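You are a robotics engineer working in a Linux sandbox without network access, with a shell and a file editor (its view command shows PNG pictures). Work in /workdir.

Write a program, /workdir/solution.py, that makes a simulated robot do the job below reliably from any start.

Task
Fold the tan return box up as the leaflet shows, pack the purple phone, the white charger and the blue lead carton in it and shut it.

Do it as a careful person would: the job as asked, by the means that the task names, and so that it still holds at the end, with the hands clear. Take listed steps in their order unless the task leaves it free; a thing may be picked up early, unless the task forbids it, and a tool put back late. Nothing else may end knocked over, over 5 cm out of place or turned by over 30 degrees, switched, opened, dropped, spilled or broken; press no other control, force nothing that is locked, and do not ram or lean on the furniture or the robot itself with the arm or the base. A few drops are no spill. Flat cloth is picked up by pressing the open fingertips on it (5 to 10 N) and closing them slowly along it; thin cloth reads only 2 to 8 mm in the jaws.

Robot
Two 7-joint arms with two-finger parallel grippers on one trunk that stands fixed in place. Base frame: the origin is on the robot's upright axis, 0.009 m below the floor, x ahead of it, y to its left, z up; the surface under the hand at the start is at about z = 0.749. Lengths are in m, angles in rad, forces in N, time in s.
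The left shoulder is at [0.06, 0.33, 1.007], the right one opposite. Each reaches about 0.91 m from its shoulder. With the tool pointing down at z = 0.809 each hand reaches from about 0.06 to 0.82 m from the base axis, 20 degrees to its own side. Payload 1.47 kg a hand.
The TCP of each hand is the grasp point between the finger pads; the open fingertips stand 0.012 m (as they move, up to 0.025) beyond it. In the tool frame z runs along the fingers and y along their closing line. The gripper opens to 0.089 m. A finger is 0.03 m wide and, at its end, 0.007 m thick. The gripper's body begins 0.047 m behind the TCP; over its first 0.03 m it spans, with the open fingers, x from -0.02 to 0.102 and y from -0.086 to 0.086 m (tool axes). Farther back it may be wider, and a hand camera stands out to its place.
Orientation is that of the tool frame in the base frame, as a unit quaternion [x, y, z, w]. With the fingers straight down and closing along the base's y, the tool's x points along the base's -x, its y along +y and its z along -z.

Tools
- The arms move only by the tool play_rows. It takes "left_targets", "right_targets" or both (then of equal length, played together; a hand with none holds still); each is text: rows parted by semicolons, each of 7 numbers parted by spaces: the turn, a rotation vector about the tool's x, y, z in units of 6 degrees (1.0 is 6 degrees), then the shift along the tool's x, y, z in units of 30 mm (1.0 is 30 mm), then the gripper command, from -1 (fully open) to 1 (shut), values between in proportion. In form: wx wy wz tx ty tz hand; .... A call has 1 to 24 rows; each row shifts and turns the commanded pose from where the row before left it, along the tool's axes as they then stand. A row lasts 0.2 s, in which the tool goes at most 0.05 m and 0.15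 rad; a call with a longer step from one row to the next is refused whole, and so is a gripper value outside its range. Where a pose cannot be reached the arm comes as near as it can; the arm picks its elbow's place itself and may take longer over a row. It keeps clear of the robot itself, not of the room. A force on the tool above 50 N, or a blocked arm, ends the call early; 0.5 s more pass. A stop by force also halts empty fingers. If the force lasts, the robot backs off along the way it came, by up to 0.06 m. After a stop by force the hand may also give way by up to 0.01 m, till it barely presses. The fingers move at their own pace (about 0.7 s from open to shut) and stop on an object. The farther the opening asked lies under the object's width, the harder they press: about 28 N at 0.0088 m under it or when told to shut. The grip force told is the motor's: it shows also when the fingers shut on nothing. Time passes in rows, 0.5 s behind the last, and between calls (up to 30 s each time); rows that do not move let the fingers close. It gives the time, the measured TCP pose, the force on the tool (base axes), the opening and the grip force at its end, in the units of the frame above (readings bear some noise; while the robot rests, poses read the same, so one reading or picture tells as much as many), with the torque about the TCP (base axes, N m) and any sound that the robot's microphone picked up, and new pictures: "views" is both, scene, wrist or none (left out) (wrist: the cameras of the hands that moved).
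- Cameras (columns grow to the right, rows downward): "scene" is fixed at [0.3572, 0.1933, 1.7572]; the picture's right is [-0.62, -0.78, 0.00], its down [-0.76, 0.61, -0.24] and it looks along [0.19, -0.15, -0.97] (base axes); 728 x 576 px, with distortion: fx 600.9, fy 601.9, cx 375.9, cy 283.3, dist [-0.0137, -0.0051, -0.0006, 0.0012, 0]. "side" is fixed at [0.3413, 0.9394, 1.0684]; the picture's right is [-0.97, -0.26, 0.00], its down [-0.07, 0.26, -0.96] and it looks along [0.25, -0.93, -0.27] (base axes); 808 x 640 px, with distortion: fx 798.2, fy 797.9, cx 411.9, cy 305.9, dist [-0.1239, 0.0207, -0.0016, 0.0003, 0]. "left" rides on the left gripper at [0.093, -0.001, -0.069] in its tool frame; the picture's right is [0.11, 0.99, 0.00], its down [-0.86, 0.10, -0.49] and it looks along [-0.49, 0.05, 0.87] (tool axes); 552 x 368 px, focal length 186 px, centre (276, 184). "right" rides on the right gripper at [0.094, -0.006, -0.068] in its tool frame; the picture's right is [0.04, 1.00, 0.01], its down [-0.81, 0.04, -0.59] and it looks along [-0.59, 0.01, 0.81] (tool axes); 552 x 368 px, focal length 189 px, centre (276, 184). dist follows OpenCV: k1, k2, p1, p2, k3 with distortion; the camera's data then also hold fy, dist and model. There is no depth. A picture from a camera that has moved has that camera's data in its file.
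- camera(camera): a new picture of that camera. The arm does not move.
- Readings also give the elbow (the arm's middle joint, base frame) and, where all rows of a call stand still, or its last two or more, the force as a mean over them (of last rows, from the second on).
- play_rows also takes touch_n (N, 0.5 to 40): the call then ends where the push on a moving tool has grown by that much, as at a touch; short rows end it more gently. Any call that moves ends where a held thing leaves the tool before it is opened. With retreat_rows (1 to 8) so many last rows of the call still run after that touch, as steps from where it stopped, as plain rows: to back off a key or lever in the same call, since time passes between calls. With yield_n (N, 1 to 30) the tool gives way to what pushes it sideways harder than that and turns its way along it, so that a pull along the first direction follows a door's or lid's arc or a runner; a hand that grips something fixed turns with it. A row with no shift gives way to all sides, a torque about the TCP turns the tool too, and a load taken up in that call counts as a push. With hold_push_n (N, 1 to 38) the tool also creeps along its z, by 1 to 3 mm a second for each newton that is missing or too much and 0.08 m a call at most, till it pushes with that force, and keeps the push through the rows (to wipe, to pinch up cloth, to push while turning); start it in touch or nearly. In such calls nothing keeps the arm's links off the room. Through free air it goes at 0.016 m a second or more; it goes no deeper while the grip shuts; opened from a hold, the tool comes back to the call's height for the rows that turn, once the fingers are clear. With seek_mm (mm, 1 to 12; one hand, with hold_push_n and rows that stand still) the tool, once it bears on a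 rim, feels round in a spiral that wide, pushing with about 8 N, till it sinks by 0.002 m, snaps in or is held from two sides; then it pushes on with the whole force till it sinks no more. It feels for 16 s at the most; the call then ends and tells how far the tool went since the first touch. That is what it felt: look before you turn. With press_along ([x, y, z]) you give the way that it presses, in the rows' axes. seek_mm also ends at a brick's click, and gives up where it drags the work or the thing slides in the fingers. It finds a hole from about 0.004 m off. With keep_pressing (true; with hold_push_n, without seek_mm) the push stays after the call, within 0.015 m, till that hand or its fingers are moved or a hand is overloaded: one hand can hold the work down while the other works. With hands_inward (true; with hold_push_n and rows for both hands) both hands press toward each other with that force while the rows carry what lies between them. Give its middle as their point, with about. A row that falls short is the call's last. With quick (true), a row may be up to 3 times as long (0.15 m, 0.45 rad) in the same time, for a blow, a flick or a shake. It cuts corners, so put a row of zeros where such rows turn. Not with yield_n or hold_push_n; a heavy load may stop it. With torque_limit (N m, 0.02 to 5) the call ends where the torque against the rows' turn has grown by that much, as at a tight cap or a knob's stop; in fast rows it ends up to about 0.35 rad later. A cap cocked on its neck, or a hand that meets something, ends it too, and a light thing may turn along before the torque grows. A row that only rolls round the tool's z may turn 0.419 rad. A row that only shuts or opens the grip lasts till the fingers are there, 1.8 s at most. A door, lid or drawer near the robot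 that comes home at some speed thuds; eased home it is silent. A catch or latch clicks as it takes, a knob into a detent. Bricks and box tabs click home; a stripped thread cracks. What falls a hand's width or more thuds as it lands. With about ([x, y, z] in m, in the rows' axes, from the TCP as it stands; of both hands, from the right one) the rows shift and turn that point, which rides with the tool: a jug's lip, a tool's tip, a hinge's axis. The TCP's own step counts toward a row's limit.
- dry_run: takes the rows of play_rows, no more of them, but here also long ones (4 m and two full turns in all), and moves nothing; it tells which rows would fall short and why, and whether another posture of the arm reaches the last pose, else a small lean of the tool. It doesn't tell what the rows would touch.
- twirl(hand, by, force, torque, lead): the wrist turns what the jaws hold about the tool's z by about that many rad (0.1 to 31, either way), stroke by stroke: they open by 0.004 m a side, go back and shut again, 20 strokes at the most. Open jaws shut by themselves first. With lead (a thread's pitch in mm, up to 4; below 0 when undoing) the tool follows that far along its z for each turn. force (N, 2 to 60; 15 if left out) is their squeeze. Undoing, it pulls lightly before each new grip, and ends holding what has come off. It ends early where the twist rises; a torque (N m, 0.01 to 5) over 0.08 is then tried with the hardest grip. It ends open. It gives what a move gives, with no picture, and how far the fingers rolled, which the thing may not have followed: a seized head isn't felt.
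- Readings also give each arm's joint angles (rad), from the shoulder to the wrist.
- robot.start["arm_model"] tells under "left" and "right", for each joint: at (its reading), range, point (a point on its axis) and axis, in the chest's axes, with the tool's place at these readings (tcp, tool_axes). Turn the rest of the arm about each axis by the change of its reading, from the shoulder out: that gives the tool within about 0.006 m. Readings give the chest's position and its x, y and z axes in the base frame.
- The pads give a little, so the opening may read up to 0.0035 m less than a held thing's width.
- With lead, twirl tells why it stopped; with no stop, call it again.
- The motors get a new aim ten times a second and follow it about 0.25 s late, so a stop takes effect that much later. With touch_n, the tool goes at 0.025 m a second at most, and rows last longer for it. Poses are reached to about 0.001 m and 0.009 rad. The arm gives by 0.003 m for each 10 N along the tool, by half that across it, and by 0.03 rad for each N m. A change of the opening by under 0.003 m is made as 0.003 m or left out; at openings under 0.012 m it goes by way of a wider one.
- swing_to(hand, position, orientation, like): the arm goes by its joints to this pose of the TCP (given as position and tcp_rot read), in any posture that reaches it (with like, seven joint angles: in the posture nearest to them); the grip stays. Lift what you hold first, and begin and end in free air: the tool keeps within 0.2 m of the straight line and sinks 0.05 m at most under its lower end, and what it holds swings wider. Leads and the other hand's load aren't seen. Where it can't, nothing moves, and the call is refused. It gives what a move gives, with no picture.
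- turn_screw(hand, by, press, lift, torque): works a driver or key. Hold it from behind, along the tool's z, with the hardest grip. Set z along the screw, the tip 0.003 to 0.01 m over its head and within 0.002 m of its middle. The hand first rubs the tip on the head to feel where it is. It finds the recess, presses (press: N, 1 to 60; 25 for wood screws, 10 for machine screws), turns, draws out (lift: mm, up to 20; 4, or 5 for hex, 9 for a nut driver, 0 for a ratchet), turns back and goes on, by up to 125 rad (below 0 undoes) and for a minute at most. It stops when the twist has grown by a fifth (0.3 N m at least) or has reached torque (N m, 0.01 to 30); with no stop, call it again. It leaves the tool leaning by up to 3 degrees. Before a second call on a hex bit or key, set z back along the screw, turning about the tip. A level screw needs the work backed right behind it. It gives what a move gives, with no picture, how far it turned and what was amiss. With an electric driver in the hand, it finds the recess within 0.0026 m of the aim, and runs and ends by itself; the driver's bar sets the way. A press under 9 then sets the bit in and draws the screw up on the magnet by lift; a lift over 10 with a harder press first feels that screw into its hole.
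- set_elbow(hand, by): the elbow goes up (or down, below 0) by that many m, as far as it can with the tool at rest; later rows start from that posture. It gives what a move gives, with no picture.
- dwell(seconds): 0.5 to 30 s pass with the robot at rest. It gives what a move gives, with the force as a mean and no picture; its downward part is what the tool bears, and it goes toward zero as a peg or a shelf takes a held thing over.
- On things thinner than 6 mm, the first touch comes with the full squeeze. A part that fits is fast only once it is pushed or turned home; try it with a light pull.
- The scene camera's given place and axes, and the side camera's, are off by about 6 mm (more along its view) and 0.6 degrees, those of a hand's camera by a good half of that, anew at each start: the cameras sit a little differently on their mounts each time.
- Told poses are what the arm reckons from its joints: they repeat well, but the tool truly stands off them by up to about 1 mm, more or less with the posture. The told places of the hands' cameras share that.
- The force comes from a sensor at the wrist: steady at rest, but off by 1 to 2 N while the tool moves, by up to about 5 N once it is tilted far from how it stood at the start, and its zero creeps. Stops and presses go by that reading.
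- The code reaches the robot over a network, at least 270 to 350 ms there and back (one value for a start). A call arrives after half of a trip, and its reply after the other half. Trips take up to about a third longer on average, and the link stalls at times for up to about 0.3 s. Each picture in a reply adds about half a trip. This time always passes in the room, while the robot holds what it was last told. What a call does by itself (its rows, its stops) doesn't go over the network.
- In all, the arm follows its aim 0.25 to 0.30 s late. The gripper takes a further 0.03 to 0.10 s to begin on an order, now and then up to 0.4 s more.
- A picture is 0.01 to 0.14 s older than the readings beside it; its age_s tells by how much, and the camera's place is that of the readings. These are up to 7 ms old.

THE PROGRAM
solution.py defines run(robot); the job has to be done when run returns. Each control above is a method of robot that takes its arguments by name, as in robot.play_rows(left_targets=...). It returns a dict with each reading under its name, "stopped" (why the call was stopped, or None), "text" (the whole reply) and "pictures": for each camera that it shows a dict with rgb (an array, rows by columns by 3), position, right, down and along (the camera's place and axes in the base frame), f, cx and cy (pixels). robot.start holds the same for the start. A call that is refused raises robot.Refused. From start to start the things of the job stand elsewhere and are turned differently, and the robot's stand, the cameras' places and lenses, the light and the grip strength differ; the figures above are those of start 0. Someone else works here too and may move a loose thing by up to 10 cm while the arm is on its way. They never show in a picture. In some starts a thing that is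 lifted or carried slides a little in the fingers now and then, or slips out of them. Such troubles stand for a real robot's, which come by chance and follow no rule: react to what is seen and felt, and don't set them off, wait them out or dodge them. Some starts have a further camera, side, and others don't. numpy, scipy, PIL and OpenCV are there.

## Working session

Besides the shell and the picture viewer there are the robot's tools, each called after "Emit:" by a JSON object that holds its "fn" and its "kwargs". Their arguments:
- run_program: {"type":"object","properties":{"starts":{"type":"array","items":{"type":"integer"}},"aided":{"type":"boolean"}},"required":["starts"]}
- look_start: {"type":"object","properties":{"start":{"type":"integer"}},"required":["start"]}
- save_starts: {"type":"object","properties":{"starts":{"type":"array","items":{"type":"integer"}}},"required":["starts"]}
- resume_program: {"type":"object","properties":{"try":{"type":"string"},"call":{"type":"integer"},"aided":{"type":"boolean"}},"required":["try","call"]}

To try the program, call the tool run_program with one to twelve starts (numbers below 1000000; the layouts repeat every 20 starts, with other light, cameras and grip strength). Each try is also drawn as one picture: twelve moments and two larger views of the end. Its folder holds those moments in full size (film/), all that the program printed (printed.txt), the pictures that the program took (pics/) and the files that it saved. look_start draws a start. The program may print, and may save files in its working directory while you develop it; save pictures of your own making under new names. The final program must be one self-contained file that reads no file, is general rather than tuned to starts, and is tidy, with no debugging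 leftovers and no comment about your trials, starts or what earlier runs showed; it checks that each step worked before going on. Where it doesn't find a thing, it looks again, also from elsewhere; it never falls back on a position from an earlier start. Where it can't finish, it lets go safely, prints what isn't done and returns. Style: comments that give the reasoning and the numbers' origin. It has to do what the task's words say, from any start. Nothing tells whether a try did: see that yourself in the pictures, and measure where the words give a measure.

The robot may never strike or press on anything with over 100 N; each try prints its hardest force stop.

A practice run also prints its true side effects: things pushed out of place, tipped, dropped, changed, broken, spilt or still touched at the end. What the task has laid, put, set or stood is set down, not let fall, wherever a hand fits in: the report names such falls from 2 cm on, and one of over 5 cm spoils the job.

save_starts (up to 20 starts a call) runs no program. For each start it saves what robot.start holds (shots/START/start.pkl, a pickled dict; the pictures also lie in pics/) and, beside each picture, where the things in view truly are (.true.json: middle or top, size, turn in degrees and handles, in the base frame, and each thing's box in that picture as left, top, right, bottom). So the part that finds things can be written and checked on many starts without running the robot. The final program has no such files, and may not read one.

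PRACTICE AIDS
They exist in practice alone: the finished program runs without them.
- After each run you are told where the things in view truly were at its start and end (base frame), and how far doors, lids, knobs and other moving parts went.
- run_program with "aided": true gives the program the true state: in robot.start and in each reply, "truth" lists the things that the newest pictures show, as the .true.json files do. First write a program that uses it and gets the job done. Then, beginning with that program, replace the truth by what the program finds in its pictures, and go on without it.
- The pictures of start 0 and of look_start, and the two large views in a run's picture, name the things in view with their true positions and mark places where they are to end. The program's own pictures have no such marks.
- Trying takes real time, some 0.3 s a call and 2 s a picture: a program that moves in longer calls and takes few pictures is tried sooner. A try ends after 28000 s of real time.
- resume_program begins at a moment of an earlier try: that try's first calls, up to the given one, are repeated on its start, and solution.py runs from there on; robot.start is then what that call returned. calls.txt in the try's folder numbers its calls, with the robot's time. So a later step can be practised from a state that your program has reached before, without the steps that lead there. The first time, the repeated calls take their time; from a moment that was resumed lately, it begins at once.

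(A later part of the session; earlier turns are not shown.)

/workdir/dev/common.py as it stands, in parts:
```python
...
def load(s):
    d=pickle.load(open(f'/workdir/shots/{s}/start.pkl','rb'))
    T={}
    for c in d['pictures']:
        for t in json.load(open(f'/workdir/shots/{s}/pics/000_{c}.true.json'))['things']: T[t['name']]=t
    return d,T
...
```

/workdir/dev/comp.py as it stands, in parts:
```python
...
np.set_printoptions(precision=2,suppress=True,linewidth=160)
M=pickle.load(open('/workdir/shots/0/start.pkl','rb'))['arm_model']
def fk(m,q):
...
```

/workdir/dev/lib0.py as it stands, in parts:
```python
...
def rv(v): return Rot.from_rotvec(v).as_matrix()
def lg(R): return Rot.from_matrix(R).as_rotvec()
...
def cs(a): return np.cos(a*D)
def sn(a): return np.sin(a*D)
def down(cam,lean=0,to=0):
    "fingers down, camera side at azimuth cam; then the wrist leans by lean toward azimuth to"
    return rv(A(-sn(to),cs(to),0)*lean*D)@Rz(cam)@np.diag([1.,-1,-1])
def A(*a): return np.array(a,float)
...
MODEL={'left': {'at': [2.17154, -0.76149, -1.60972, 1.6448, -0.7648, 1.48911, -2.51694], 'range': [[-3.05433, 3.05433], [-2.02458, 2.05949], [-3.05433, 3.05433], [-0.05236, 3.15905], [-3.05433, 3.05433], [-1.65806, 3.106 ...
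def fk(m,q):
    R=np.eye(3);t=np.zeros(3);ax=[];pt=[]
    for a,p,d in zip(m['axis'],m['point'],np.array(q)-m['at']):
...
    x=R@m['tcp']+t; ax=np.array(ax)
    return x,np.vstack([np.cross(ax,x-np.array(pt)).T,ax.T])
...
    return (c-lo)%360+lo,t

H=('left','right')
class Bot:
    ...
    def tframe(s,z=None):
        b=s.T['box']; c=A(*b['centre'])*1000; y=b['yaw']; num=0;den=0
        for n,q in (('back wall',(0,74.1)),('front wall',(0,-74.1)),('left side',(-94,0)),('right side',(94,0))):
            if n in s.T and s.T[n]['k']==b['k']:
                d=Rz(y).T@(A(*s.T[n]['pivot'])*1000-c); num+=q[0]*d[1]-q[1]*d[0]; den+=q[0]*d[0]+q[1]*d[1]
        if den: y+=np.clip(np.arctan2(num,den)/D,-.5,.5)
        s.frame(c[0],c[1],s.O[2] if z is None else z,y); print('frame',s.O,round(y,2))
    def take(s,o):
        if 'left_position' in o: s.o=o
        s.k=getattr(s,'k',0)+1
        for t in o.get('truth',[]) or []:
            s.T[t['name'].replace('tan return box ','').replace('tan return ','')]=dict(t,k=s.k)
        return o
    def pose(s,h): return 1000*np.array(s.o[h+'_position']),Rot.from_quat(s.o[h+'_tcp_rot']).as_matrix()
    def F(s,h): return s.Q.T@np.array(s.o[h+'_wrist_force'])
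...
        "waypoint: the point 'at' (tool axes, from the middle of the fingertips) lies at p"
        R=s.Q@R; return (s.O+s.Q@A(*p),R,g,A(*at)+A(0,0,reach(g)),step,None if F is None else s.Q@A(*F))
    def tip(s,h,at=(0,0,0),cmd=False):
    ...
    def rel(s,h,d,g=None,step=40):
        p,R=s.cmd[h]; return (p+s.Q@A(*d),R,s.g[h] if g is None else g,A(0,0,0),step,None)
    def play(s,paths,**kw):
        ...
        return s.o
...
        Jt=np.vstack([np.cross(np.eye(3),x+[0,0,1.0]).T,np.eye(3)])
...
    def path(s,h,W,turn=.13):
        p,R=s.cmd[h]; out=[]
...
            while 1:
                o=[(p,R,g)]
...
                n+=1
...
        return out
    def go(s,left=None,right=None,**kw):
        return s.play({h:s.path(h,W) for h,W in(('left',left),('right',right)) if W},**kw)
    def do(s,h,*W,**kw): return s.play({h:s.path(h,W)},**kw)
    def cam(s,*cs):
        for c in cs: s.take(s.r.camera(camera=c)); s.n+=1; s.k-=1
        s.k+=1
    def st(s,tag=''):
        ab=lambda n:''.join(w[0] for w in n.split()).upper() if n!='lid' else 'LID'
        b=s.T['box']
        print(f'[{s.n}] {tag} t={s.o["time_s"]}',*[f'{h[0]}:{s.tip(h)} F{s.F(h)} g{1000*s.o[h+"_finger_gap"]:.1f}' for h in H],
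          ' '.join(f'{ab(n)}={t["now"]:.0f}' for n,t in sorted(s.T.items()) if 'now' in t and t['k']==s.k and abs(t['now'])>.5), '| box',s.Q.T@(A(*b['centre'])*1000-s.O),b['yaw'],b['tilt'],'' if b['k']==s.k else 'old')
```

View /workdir/dev/a.png

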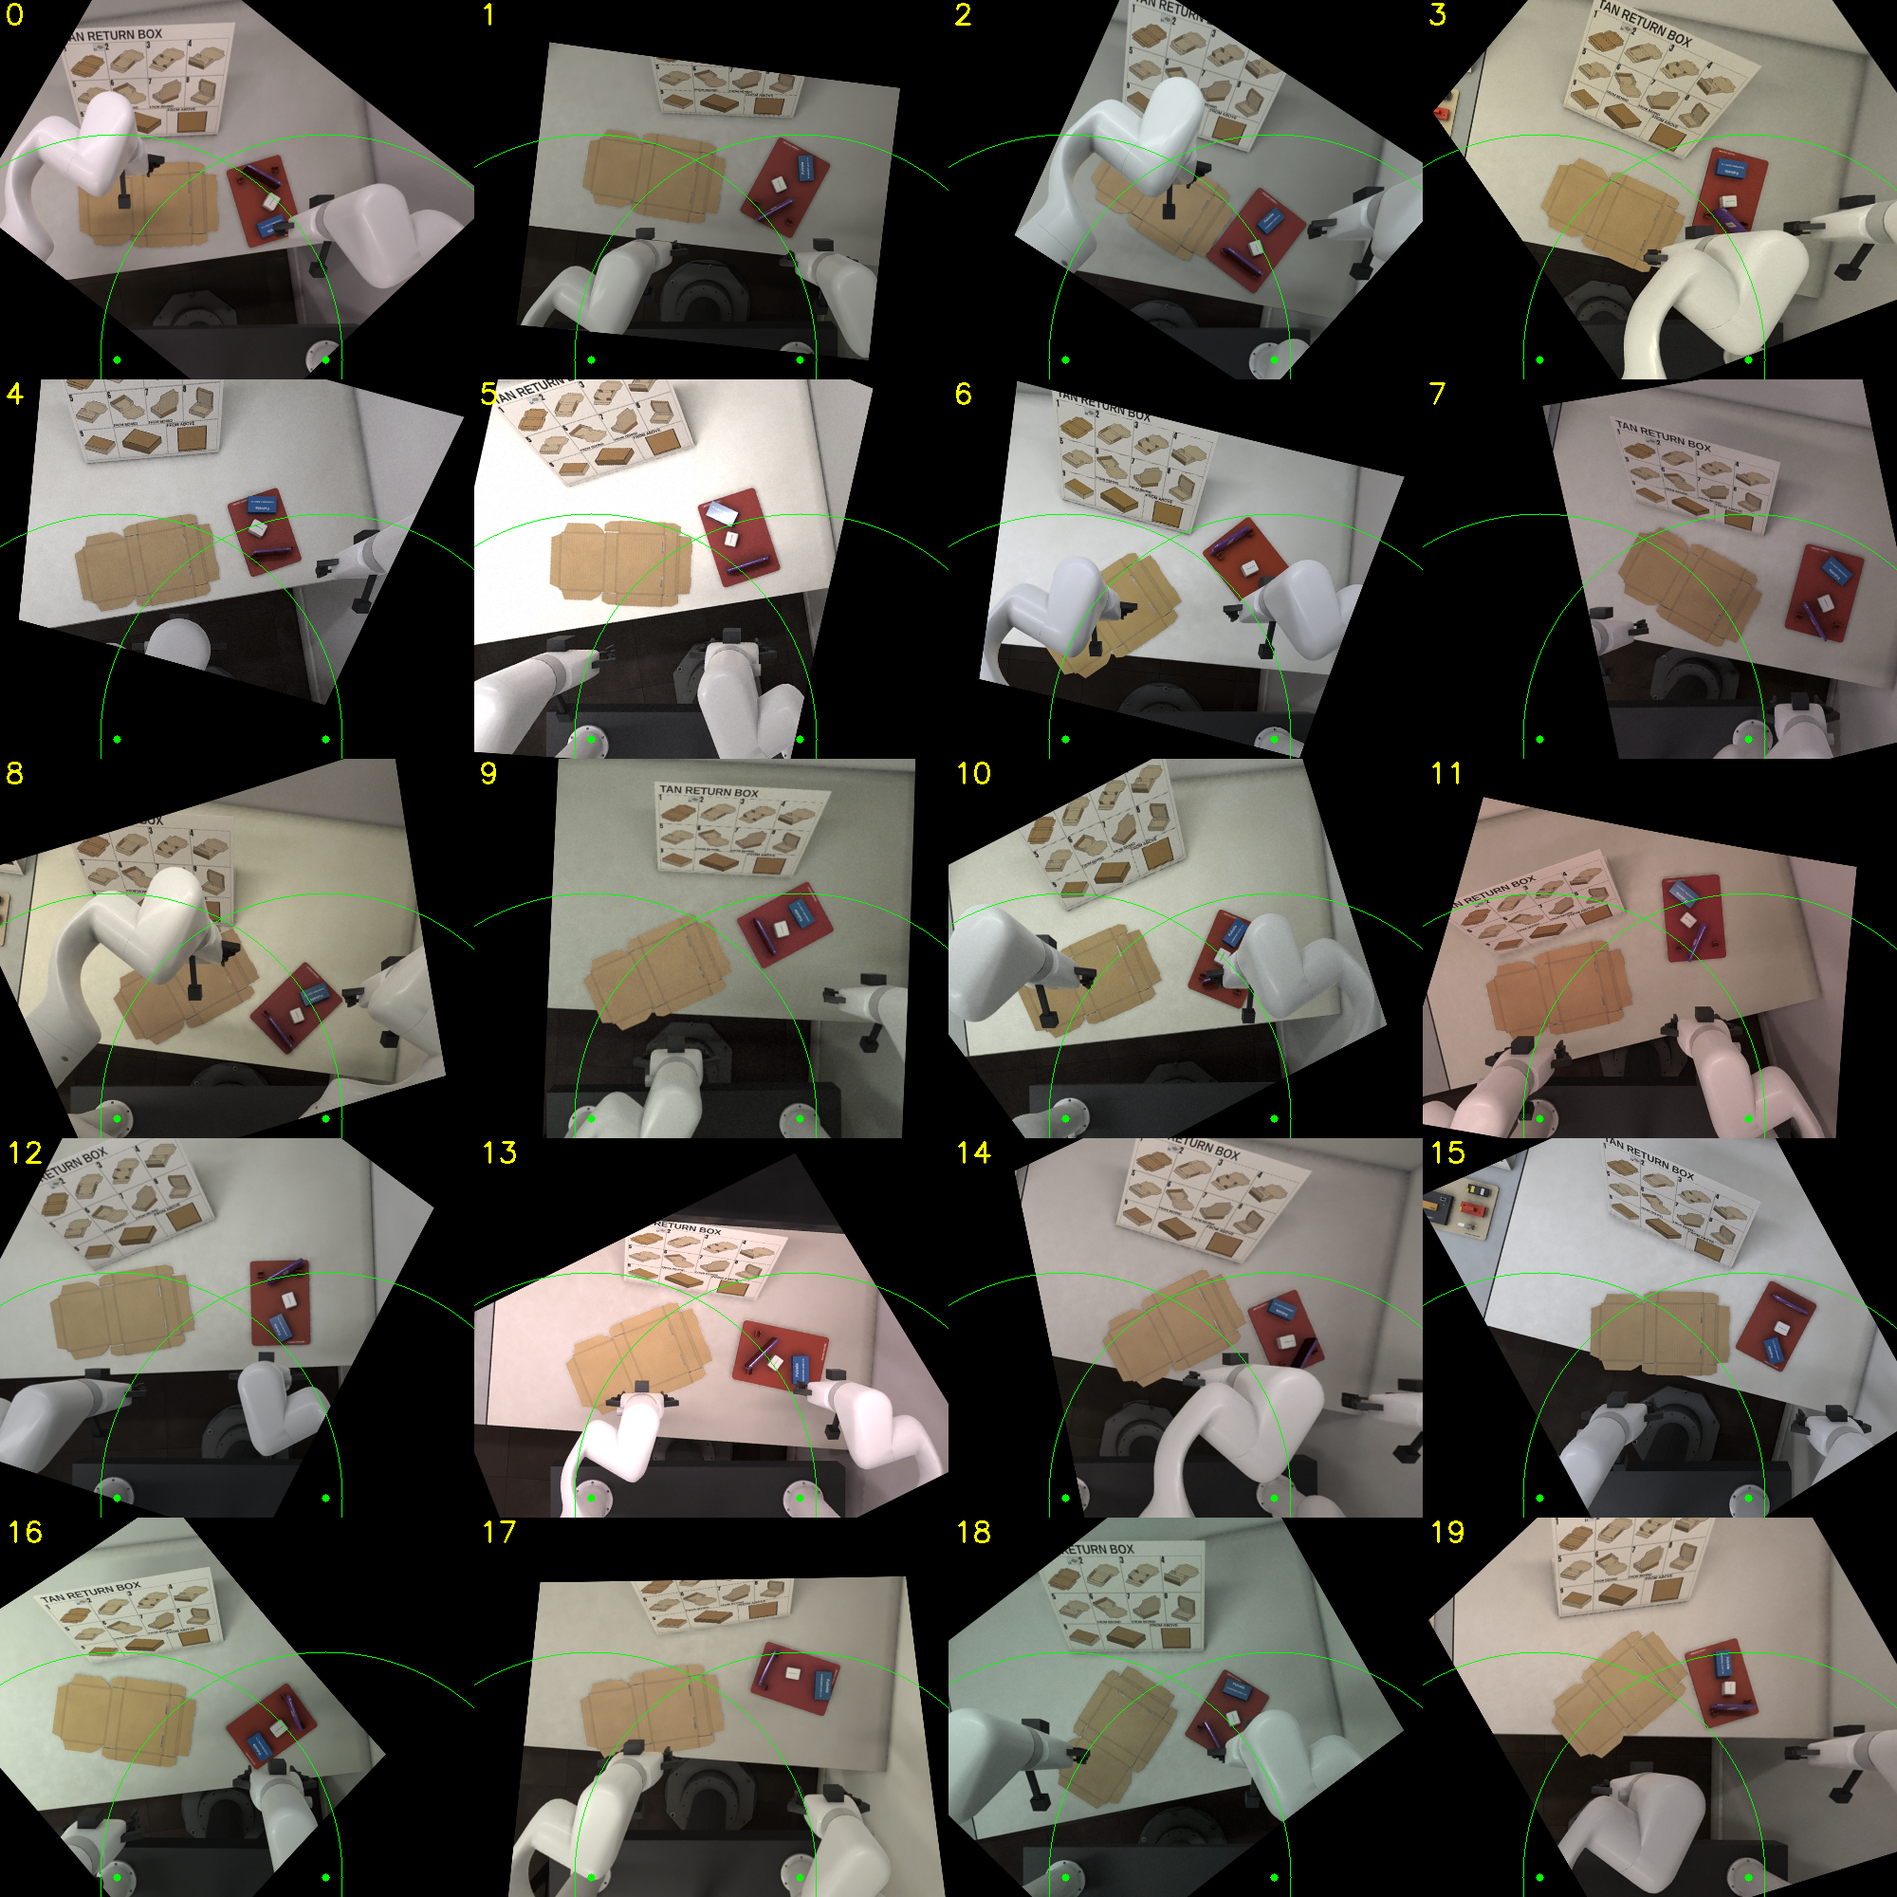

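```bash
cd /workdir
python3 - <<'E'
s=open('dev/lib0.py').read()
s=s.replace("def reach(g): return np.interp(g,[0,15,30,50,70,88.8],[24.8,25.6,25.3,23.5,19.1,12.6])","""def reach(g): return np.sqrt(55**2-(g/2-9.2)**2)-29.4
MODEL=%r
def fk(m,q):
    R=np.eye(3);t=np.zeros(3);ax=[];pt=[]
    for a,p,d in zip(m['axis'],m['point'],np.array(q)-m['at']):
        a=R@a;p=R@p+t;ax.append(a);pt.append(p); S=rv(a*d); R=S@R; t=S@(t-p)+p
    x=R@m['tcp']+t; ax=np.array(ax)
    return x,np.vstack([np.cross(ax,x-np.array(pt)).T,ax.T])
def split(h,R):
    z=-R[:,2]; ax=np.cross([0,0,1],z); n=np.linalg.norm(ax); t=ax/n*np.arctan2(n,z[2]) if n>1e-9 else ax*0
    x=rv(-t)@R[:,0]; c=np.arctan2(x[1],x[0])/D; lo=150 if h=='left' else -150
    return (c-lo)%%360+lo,t
""" % __import__('pickle').load(open('shots/0/start.pkl','rb'))['arm_model'])
s=s.replace("def W(s,p,R,g=0,at=(0,0,0),step=40):","def W(s,p,R,g=0,at=(0,0,0),step=40,F=None):")
s=s.replace("A(*at)+A(0,0,reach(g)),step)","A(*at)+A(0,0,reach(g)),step,None if F is None else s.Q@A(*F))").replace("A(0,0,0),step)","A(0,0,0),step,None)")
i=s.index("    def path("); j=s.index("    def go(")
s=s[:i]+'''    def give(s,h,R,at,F):
        x,J=fk(MODEL[h],s.o[h+'_joint angles']); w=np.r_[F,np.cross(R@at/1000,F)]; z=R[:,2]
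        Jt=np.vstack([np.cross(np.eye(3),x+[0,0,1.0]).T,np.eye(3)])
        d=J@(J.T@w/A(1540,1210,915,645,430,720,230))+Jt@(Jt.T@w/A(10700,10700,4870))+np.r_[z*(z@F)/3990+(F-z*(z@F))/11090,w[3:]/31.3]
        return d[:3]*1000,d[3:]
    def path(s,h,W,turn=.13):
        p,R=s.cmd[h]; out=[]
        for q,Q,g,at,step,F in W:
            if F is not None:
                d,r=s.give(h,Q,at,F); q=q-Q@at+d; Q=rv(r)@Q; q=q+Q@at
            (c0,t0),(c1,t1)=split(h,R),split(h,Q); ang=np.hypot((c1-c0)*D,np.linalg.norm(t1-t0))
            a=p+R@at; n=max(1,int(np.ceil(max(np.linalg.norm(q-a)/step,(np.linalg.norm(q-a)+ang*np.linalg.norm(at))/48,ang/turn)-1e-6)))
            while 1:
                o=[(p,R,g)]
                for k in np.arange(1,n+1)/n:
                    Rk=rv(t0+(t1-t0)*k)@down(c0+(c1-c0)*k); o.append((a+(q-a)*k-Rk@at,Rk,g))
                if max(np.linalg.norm(lg(x[1].T@y[1])) for x,y in zip(o,o[1:]))<.148: break
                n+=1
            out+=o[1:]; p,R=out[-1][:2]
        return out
'''+s[j:]
s=s.replace("'' if b['k']==s.k else 'old')","'' if b['k']==s.k else 'old')")
open('dev/lib0.py','w').write(s)
E
cat > dev/prim.py <<'E'
Z=A(0,0,1)
def hold(b,h,u,v,cam,lean,to,g=80,F=30,z=2.8,high=70):
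    R=down(cam,lean,to); at=A(13*np.sign(np.round(-R[2,0],3)),0,0)
    b.do(h,b.W((u,v,high),R,g,at),b.W((u,v,8),R,g,at),b.W((u,v,z),R,g,at,4),b.W((u,v,z),R,g,at,4,F=(0,0,-F)))
def unhold(b,h,high=70):
    p,R=b.pose(h); b.do(h,(p,R,b.g[h],A(0,0,0),6,None),(p+6*Z,R,b.g[h],A(0,0,0),6,None),(p+high*Z,R,b.g[h],A(0,0,0),40,None))
class Fold:
    def __init__(s,b,h,hinge,out,L,cam,T=4.5,N=11,g=70,lean=3.5):
        s.__dict__.update(locals()); s.e=A(cs(out),sn(out),0); s.hinge=A(*hinge,1.4)
        s.R=down(cam,lean,out); s.at=A(0,g/2*np.sign(s.R[:,1]@s.e),0)
    def P(s,a,step=6,T=None,r=None):
        rad=s.e*cs(a)+Z*sn(a); tan=-s.e*sn(a)+Z*cs(a)
        r=s.L-np.interp(a,[40,80],[0,7]) if r is None else r; N=np.interp(a,[20,55],[s.N,0]); T=np.interp(a,[0,20],[0,s.T]) if T is None else T
        return s.b.W(s.hinge+r*rad-1.4*tan,s.R,s.g,s.at,step,F=-N*rad+T*tan)
    def approach(s,high=70):
        b=s.b; p=s.hinge*A(1,1,0)+s.e*(s.L+5); W=lambda p,st,F=None:b.W(p,s.R,s.g,s.at,st,F)
        b.do(s.h,W(p+high*Z,40),W(p+6*Z,40),W(p,3,-2.5*Z),W(p-5*s.e,2,-2.5*Z-s.e*2),W(p-5*s.e,2,-2.5*Z-s.e*(s.N+1)))
E
cat > dev/e2.py <<'E'
def run(robot):
    b=Bot(robot); b.cam('side'); b.tframe(749); W=b.W
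    hold(b,'right',0,-50,-90,30,-90); b.st('hold')
    f=Fold(b,'left',(-94,35),180,38,90); f.approach(); b.st('edge')
    b.do('left',*[f.P(a,3) for a in range(0,31,5)]); b.st('30')
    b.do('left',*[f.P(a) for a in range(40,91,10)]); b.st('90')
    b.do('left',*[f.P(a) for a in range(95,136,10)]); b.st('135'); b.cam('side')
    def rel():
        b.do('left',*[f.P(a,T=0) for a in range(130,59,-10)]); b.st('   free')
        b.do('left',*[f.P(a) for a in range(75,136,10)])
    rel()
    b.take(robot.dwell(seconds=30)); b.st('dwell'); rel()
    for T in (10,20):
        b.do('left',f.P(137,3,T=T)); b.st(f'T{T}'); rel()
    b.do('left',*[f.P(a,T=0) for a in range(130,59,-10)]); b.st('   free')
E
cat dev/lib0.py dev/prim.py dev/e2.py > solution.py
```

```text
(no output)
```

Emit:
{"fn": "resume_program", "kwargs": {"try": "003_start0", "call": 2, "aided": true}}

```text
start 0: the program ran to its end; ended at 85 s after 19 calls; force stops 0; side effects: return box is still touched; picture: runs/009_start0/film.png
truly, at the start (base frame, m): tan return box middle [0.558, 0.165, 0.751], turned 2.0 degrees; purple phone middle [0.631, -0.121, 0.784], turned 4.0 degrees; tan return box inside top [0.558, 0.166, 0.752], turned 2.0 degrees; white charger middle [0.559, -0.155, 0.766], turned 148.0 degrees; blue lead carton middle [0.484, -0.155, 0.765], turned 112.0 degrees; tan return box back wall middle [0.555, 0.258, 0.751], turned to -0.0 degrees (shut 90.0, open 0.0); tan return box right back ear middle [0.668, 0.26, 0.751], turned to 0.0 degrees (shut 90.0, open 0.0); tan return box lid middle [0.553, 0.346, 0.751], turned to 0.0 degrees (shut 90.0, open 0.0); tan return box right lid wing middle [0.656, 0.351, 0.751], turned to 0.0 degrees (shut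 90.0, open 0.0); tan return box right side middle [0.671, 0.168, 0.751], turned to 0.0 degrees (shut 90.0, open 0.0); tan return box left back ear middle [0.443, 0.254, 0.751], turned to 0.0 degrees (shut 90.0, open 0.0); red job board middle [0.564, -0.139, 0.762], turned -74.0 degrees; tan return box left lid wing middle [0.449, 0.345, 0.751], turned to 0.0 degrees (shut 90.0, open 0.0); tan return box lid flap middle [0.55, 0.429, 0.751], turned to 0.0 degrees (shut 90.0, open 0.0); tan return box left side middle [0.445, 0.161, 0.751], turned to 0.0 degrees (shut 90.0, open 0.0); tan return box front wall middle [0.561, 0.071, 0.751], turned to -0.0 degrees (shut 90.0, open 0.0)
truly, at the end (base frame, m): tan return box middle [0.559, 0.165, 0.751], turned 1.0 degrees; purple phone middle [0.631, -0.121, 0.784], turned 4.0 degrees; tan return box inside top [0.559, 0.167, 0.752], turned 1.0 degrees; white charger middle [0.559, -0.155, 0.766], turned 148.0 degrees; blue lead carton middle [0.484, -0.155, 0.765], turned 112.0 degrees; tan return box front wall middle [0.561, 0.072, 0.751], turned to 0.0 degrees (shut 90.0, open 0.0); tan return box left side middle [0.446, 0.163, 0.751], turned to 0.0 degrees (shut 90.0, open 0.0); tan return box wall top middle [0.562, 0.049, 0.751], turned to -0.0 degrees (shut 90.0, open 0.0); tan return box left back ear middle [0.445, 0.255, 0.751], turned to 0.0 degrees (shut 90.0, open 0.0); tan return box inner wall middle [0.562, 0.028, 0.751], turned to -0.0 degrees (shut 90.0, open 0.0); tan return box back wall middle [0.557, 0.258, 0.751], turned to 0.0 degrees (shut 90.0, open 0.0); tan return box right side middle [0.672, 0.167, 0.751], turned to 0.0 degrees (shut 90.0, open 0.0); tan return box right front ear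 middle [0.674, 0.073, 0.751], turned to 0.0 degrees (shut 90.0, open 0.0); tan return box left front ear middle [0.448, 0.069, 0.751], turned to 0.0 degrees (shut 90.0, open 0.0); tan return box left lid wing middle [0.452, 0.347, 0.751], turned to 0.0 degrees (shut 90.0, open 0.0); tan return box lid middle [0.556, 0.346, 0.751], turned to -0.0 degrees (shut 90.0, open 0.0)
truly, parts that move: tan return box back wall turns from 90 (shut) to 0 (open) degrees: -0 at the start, -0 to -0 on the way, 0 at the end; tan return box right back ear turns from 90 (shut) to 0 (open) degrees: 0 at the start, 0 to 0 on the way, 0 at the end; tan return box lid turns from 90 (shut) to 0 (open) degrees: 0 at the start, 0 to 0 on the way, -0 at the end; tan return box right lid wing turns from 90 (shut) to 0 (open) degrees: 0 at the start, 0 to 0 on the way, 0 at the end; tan return box right side turns from 90 (shut) to 0 (open) degrees: 0 at the start, 0 to 0 on the way, 0 at the end; tan return box left back ear turns from 90 (shut) to 0 (open) degrees: 0 at the start, 0 to 0 on the way, 0 at the end; tan return box left lid wing turns from 90 (shut) to 0 (open) degrees: 0 at the start, 0 to 0 on the way, 0 at the end; tan return box lid flap turns from 90 (shut) to 0 (open) degrees: 0 at the start, 0 to 0 on the way, 0 at the end
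frame [558. 165. 749.] 1.55
[2] hold t=14.0 l:[ -0.2 199.8 201. ] F[ 0.3 -0.  -0.2] g0.0 r:[  1.5 -39.1   9.5] F[-1.  -1.8 23.2] g84.2  | box [0. 0. 2.] 2.0 0 
[3] edge t=18.5 l:[-95.5  34.3   2.5] F[-6.   0.8  4.4] g71.6 r:[  1.5 -39.    9.5] F[-0.4 -1.4 22.8] g84.2  | box [0. 0. 2.] 2.0 0 
[4] 30 t=21.5 l:[-85.8  35.2  23.3] F[ 0.4 -0.  -0.6] g70.0 r:[  2.5 -38.5   9.5] F[ 0.4 -0.4 22.3] g84.2  | box [ 1. -0.  2.] 1.0 0 
[5] 90 t=24.0 l:[-57.2  35.2  35.4] F[ 0.1 -0.1 -0.2] g70.0 r:[  2.5 -38.5   9.5] F[ 0.1 -0.6 22.6] g84.2  | box [ 1. -0.  2.] 1.0 0 
[6] 135 t=25.8 l:[-36.3  35.8  25.6] F[ 0.1  0.1 -0.1] g70.0 r:[  2.5 -38.5   9.4] F[ 0.3 -0.7 22.3] g84.2  | box [ 1. -0.  2.] 1.0 0 
[8]    free t=29.0 l:[-77.8  35.2  32.4] F[ 0.3  0.1 -0.5] g70.0 r:[  2.5 -38.4   9.5] F[ 0.2 -0.7 22.7] g84.2  | box [ 1. -0.  2.] 1.0 0 
[9] dwell t=62.5 l:[-37.3  35.8  25.3] F[ 0.1  0.1 -0.4] g70.0 r:[  2.4 -38.3   9.5] F[ 0.1 -0.1 22.3] g84.2  | box [ 1. -0.  2.] 1.0 0 
[10]    free t=65.2 l:[-77.2  35.4  32.6] F[0.2 0.2 0.1] g70.0 r:[  2.4 -38.3   9.5] F[ 0.2 -0.1 22.3] g84.2  | box [ 1. -0.  2.] 1.0 0 
[12] T10 t=69.3 l:[-34.4  36.9  22.8] F[ 0.5  0.3 -0.3] g70.0 r:[  2.3 -38.3   9.4] F[-0.3 -0.3 22.7] g84.2  | box [ 1. -0.  2.] 1.0 0 
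[13]    free t=72.2 l:[-77.4  35.5  32.6] F[ 0.4  0.2 -0.4] g70.0 r:[  2.3 -38.2   9.5] F[ 0.1 -0.2 22.4] g84.2  | box [ 1. -0.  2.] 1.0 0 
[15] T20 t=76.4 l:[-31.5  37.9  21.2] F[ 0.3  0.1 -0.4] g70.0 r:[  2.3 -38.2   9.5] F[ 0.1 -0.1 22.4] g84.2  | box [ 1. -0.  2.] 1.0 0 
[16]    free t=79.2 l:[-78.   36.2  32.2] F[ 0.4 -0.  -0.2] g70.0 r:[  2.3 -38.2   9.5] F[-0.  -0.4 22.5] g84.2  | box [ 1. -0.  2.] 1.0 0 
[18]    free t=84.7 l:[-77.6  35.8  32.2] F[ 0.5  0.2 -0.3] g70.0 r:[  2.2 -38.2   9.4] F[-0.1 -0.3 22.5] g84.2  | box [ 1. -0.  2.] 1.0 0
```

```bash
cd /workdir; ./p | head -6; ./v - 'pics' 2 1.3 100 0 700 560
```

```text
runs/009_start0/
frame [558. 165. 749.] 1.55
[2] hold t=14.0 l:[ -0.2 199.8 201. ] F[ 0.3 -0.  -0.2] g0.0 r:[  1.5 -39.1   9.5] F[-1.  -1.8 23.2] g84.2  | box [0. 0. 2.] 2.0 0 
[3] edge t=18.5 l:[-95.5  34.3   2.5] F[-6.   0.8  4.4] g71.6 r:[  1.5 -39.    9.5] F[-0.4 -1.4 22.8] g84.2  | box [0. 0. 2.] 2.0 0 
[4] 30 t=21.5 l:[-85.8  35.2  23.3] F[ 0.4 -0.  -0.6] g70.0 r:[  2.5 -38.5   9.5] F[ 0.4 -0.4 22.3] g84.2  | box [ 1. -0.  2.] 1.0 0 
[5] 90 t=24.0 l:[-57.2  35.2  35.4] F[ 0.1 -0.1 -0.2] g70.0 r:[  2.5 -38.5   9.5] F[ 0.1 -0.6 22.6] g84.2  | box [ 1. -0.  2.] 1.0 0 
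2 (728, 1560, 3)
```

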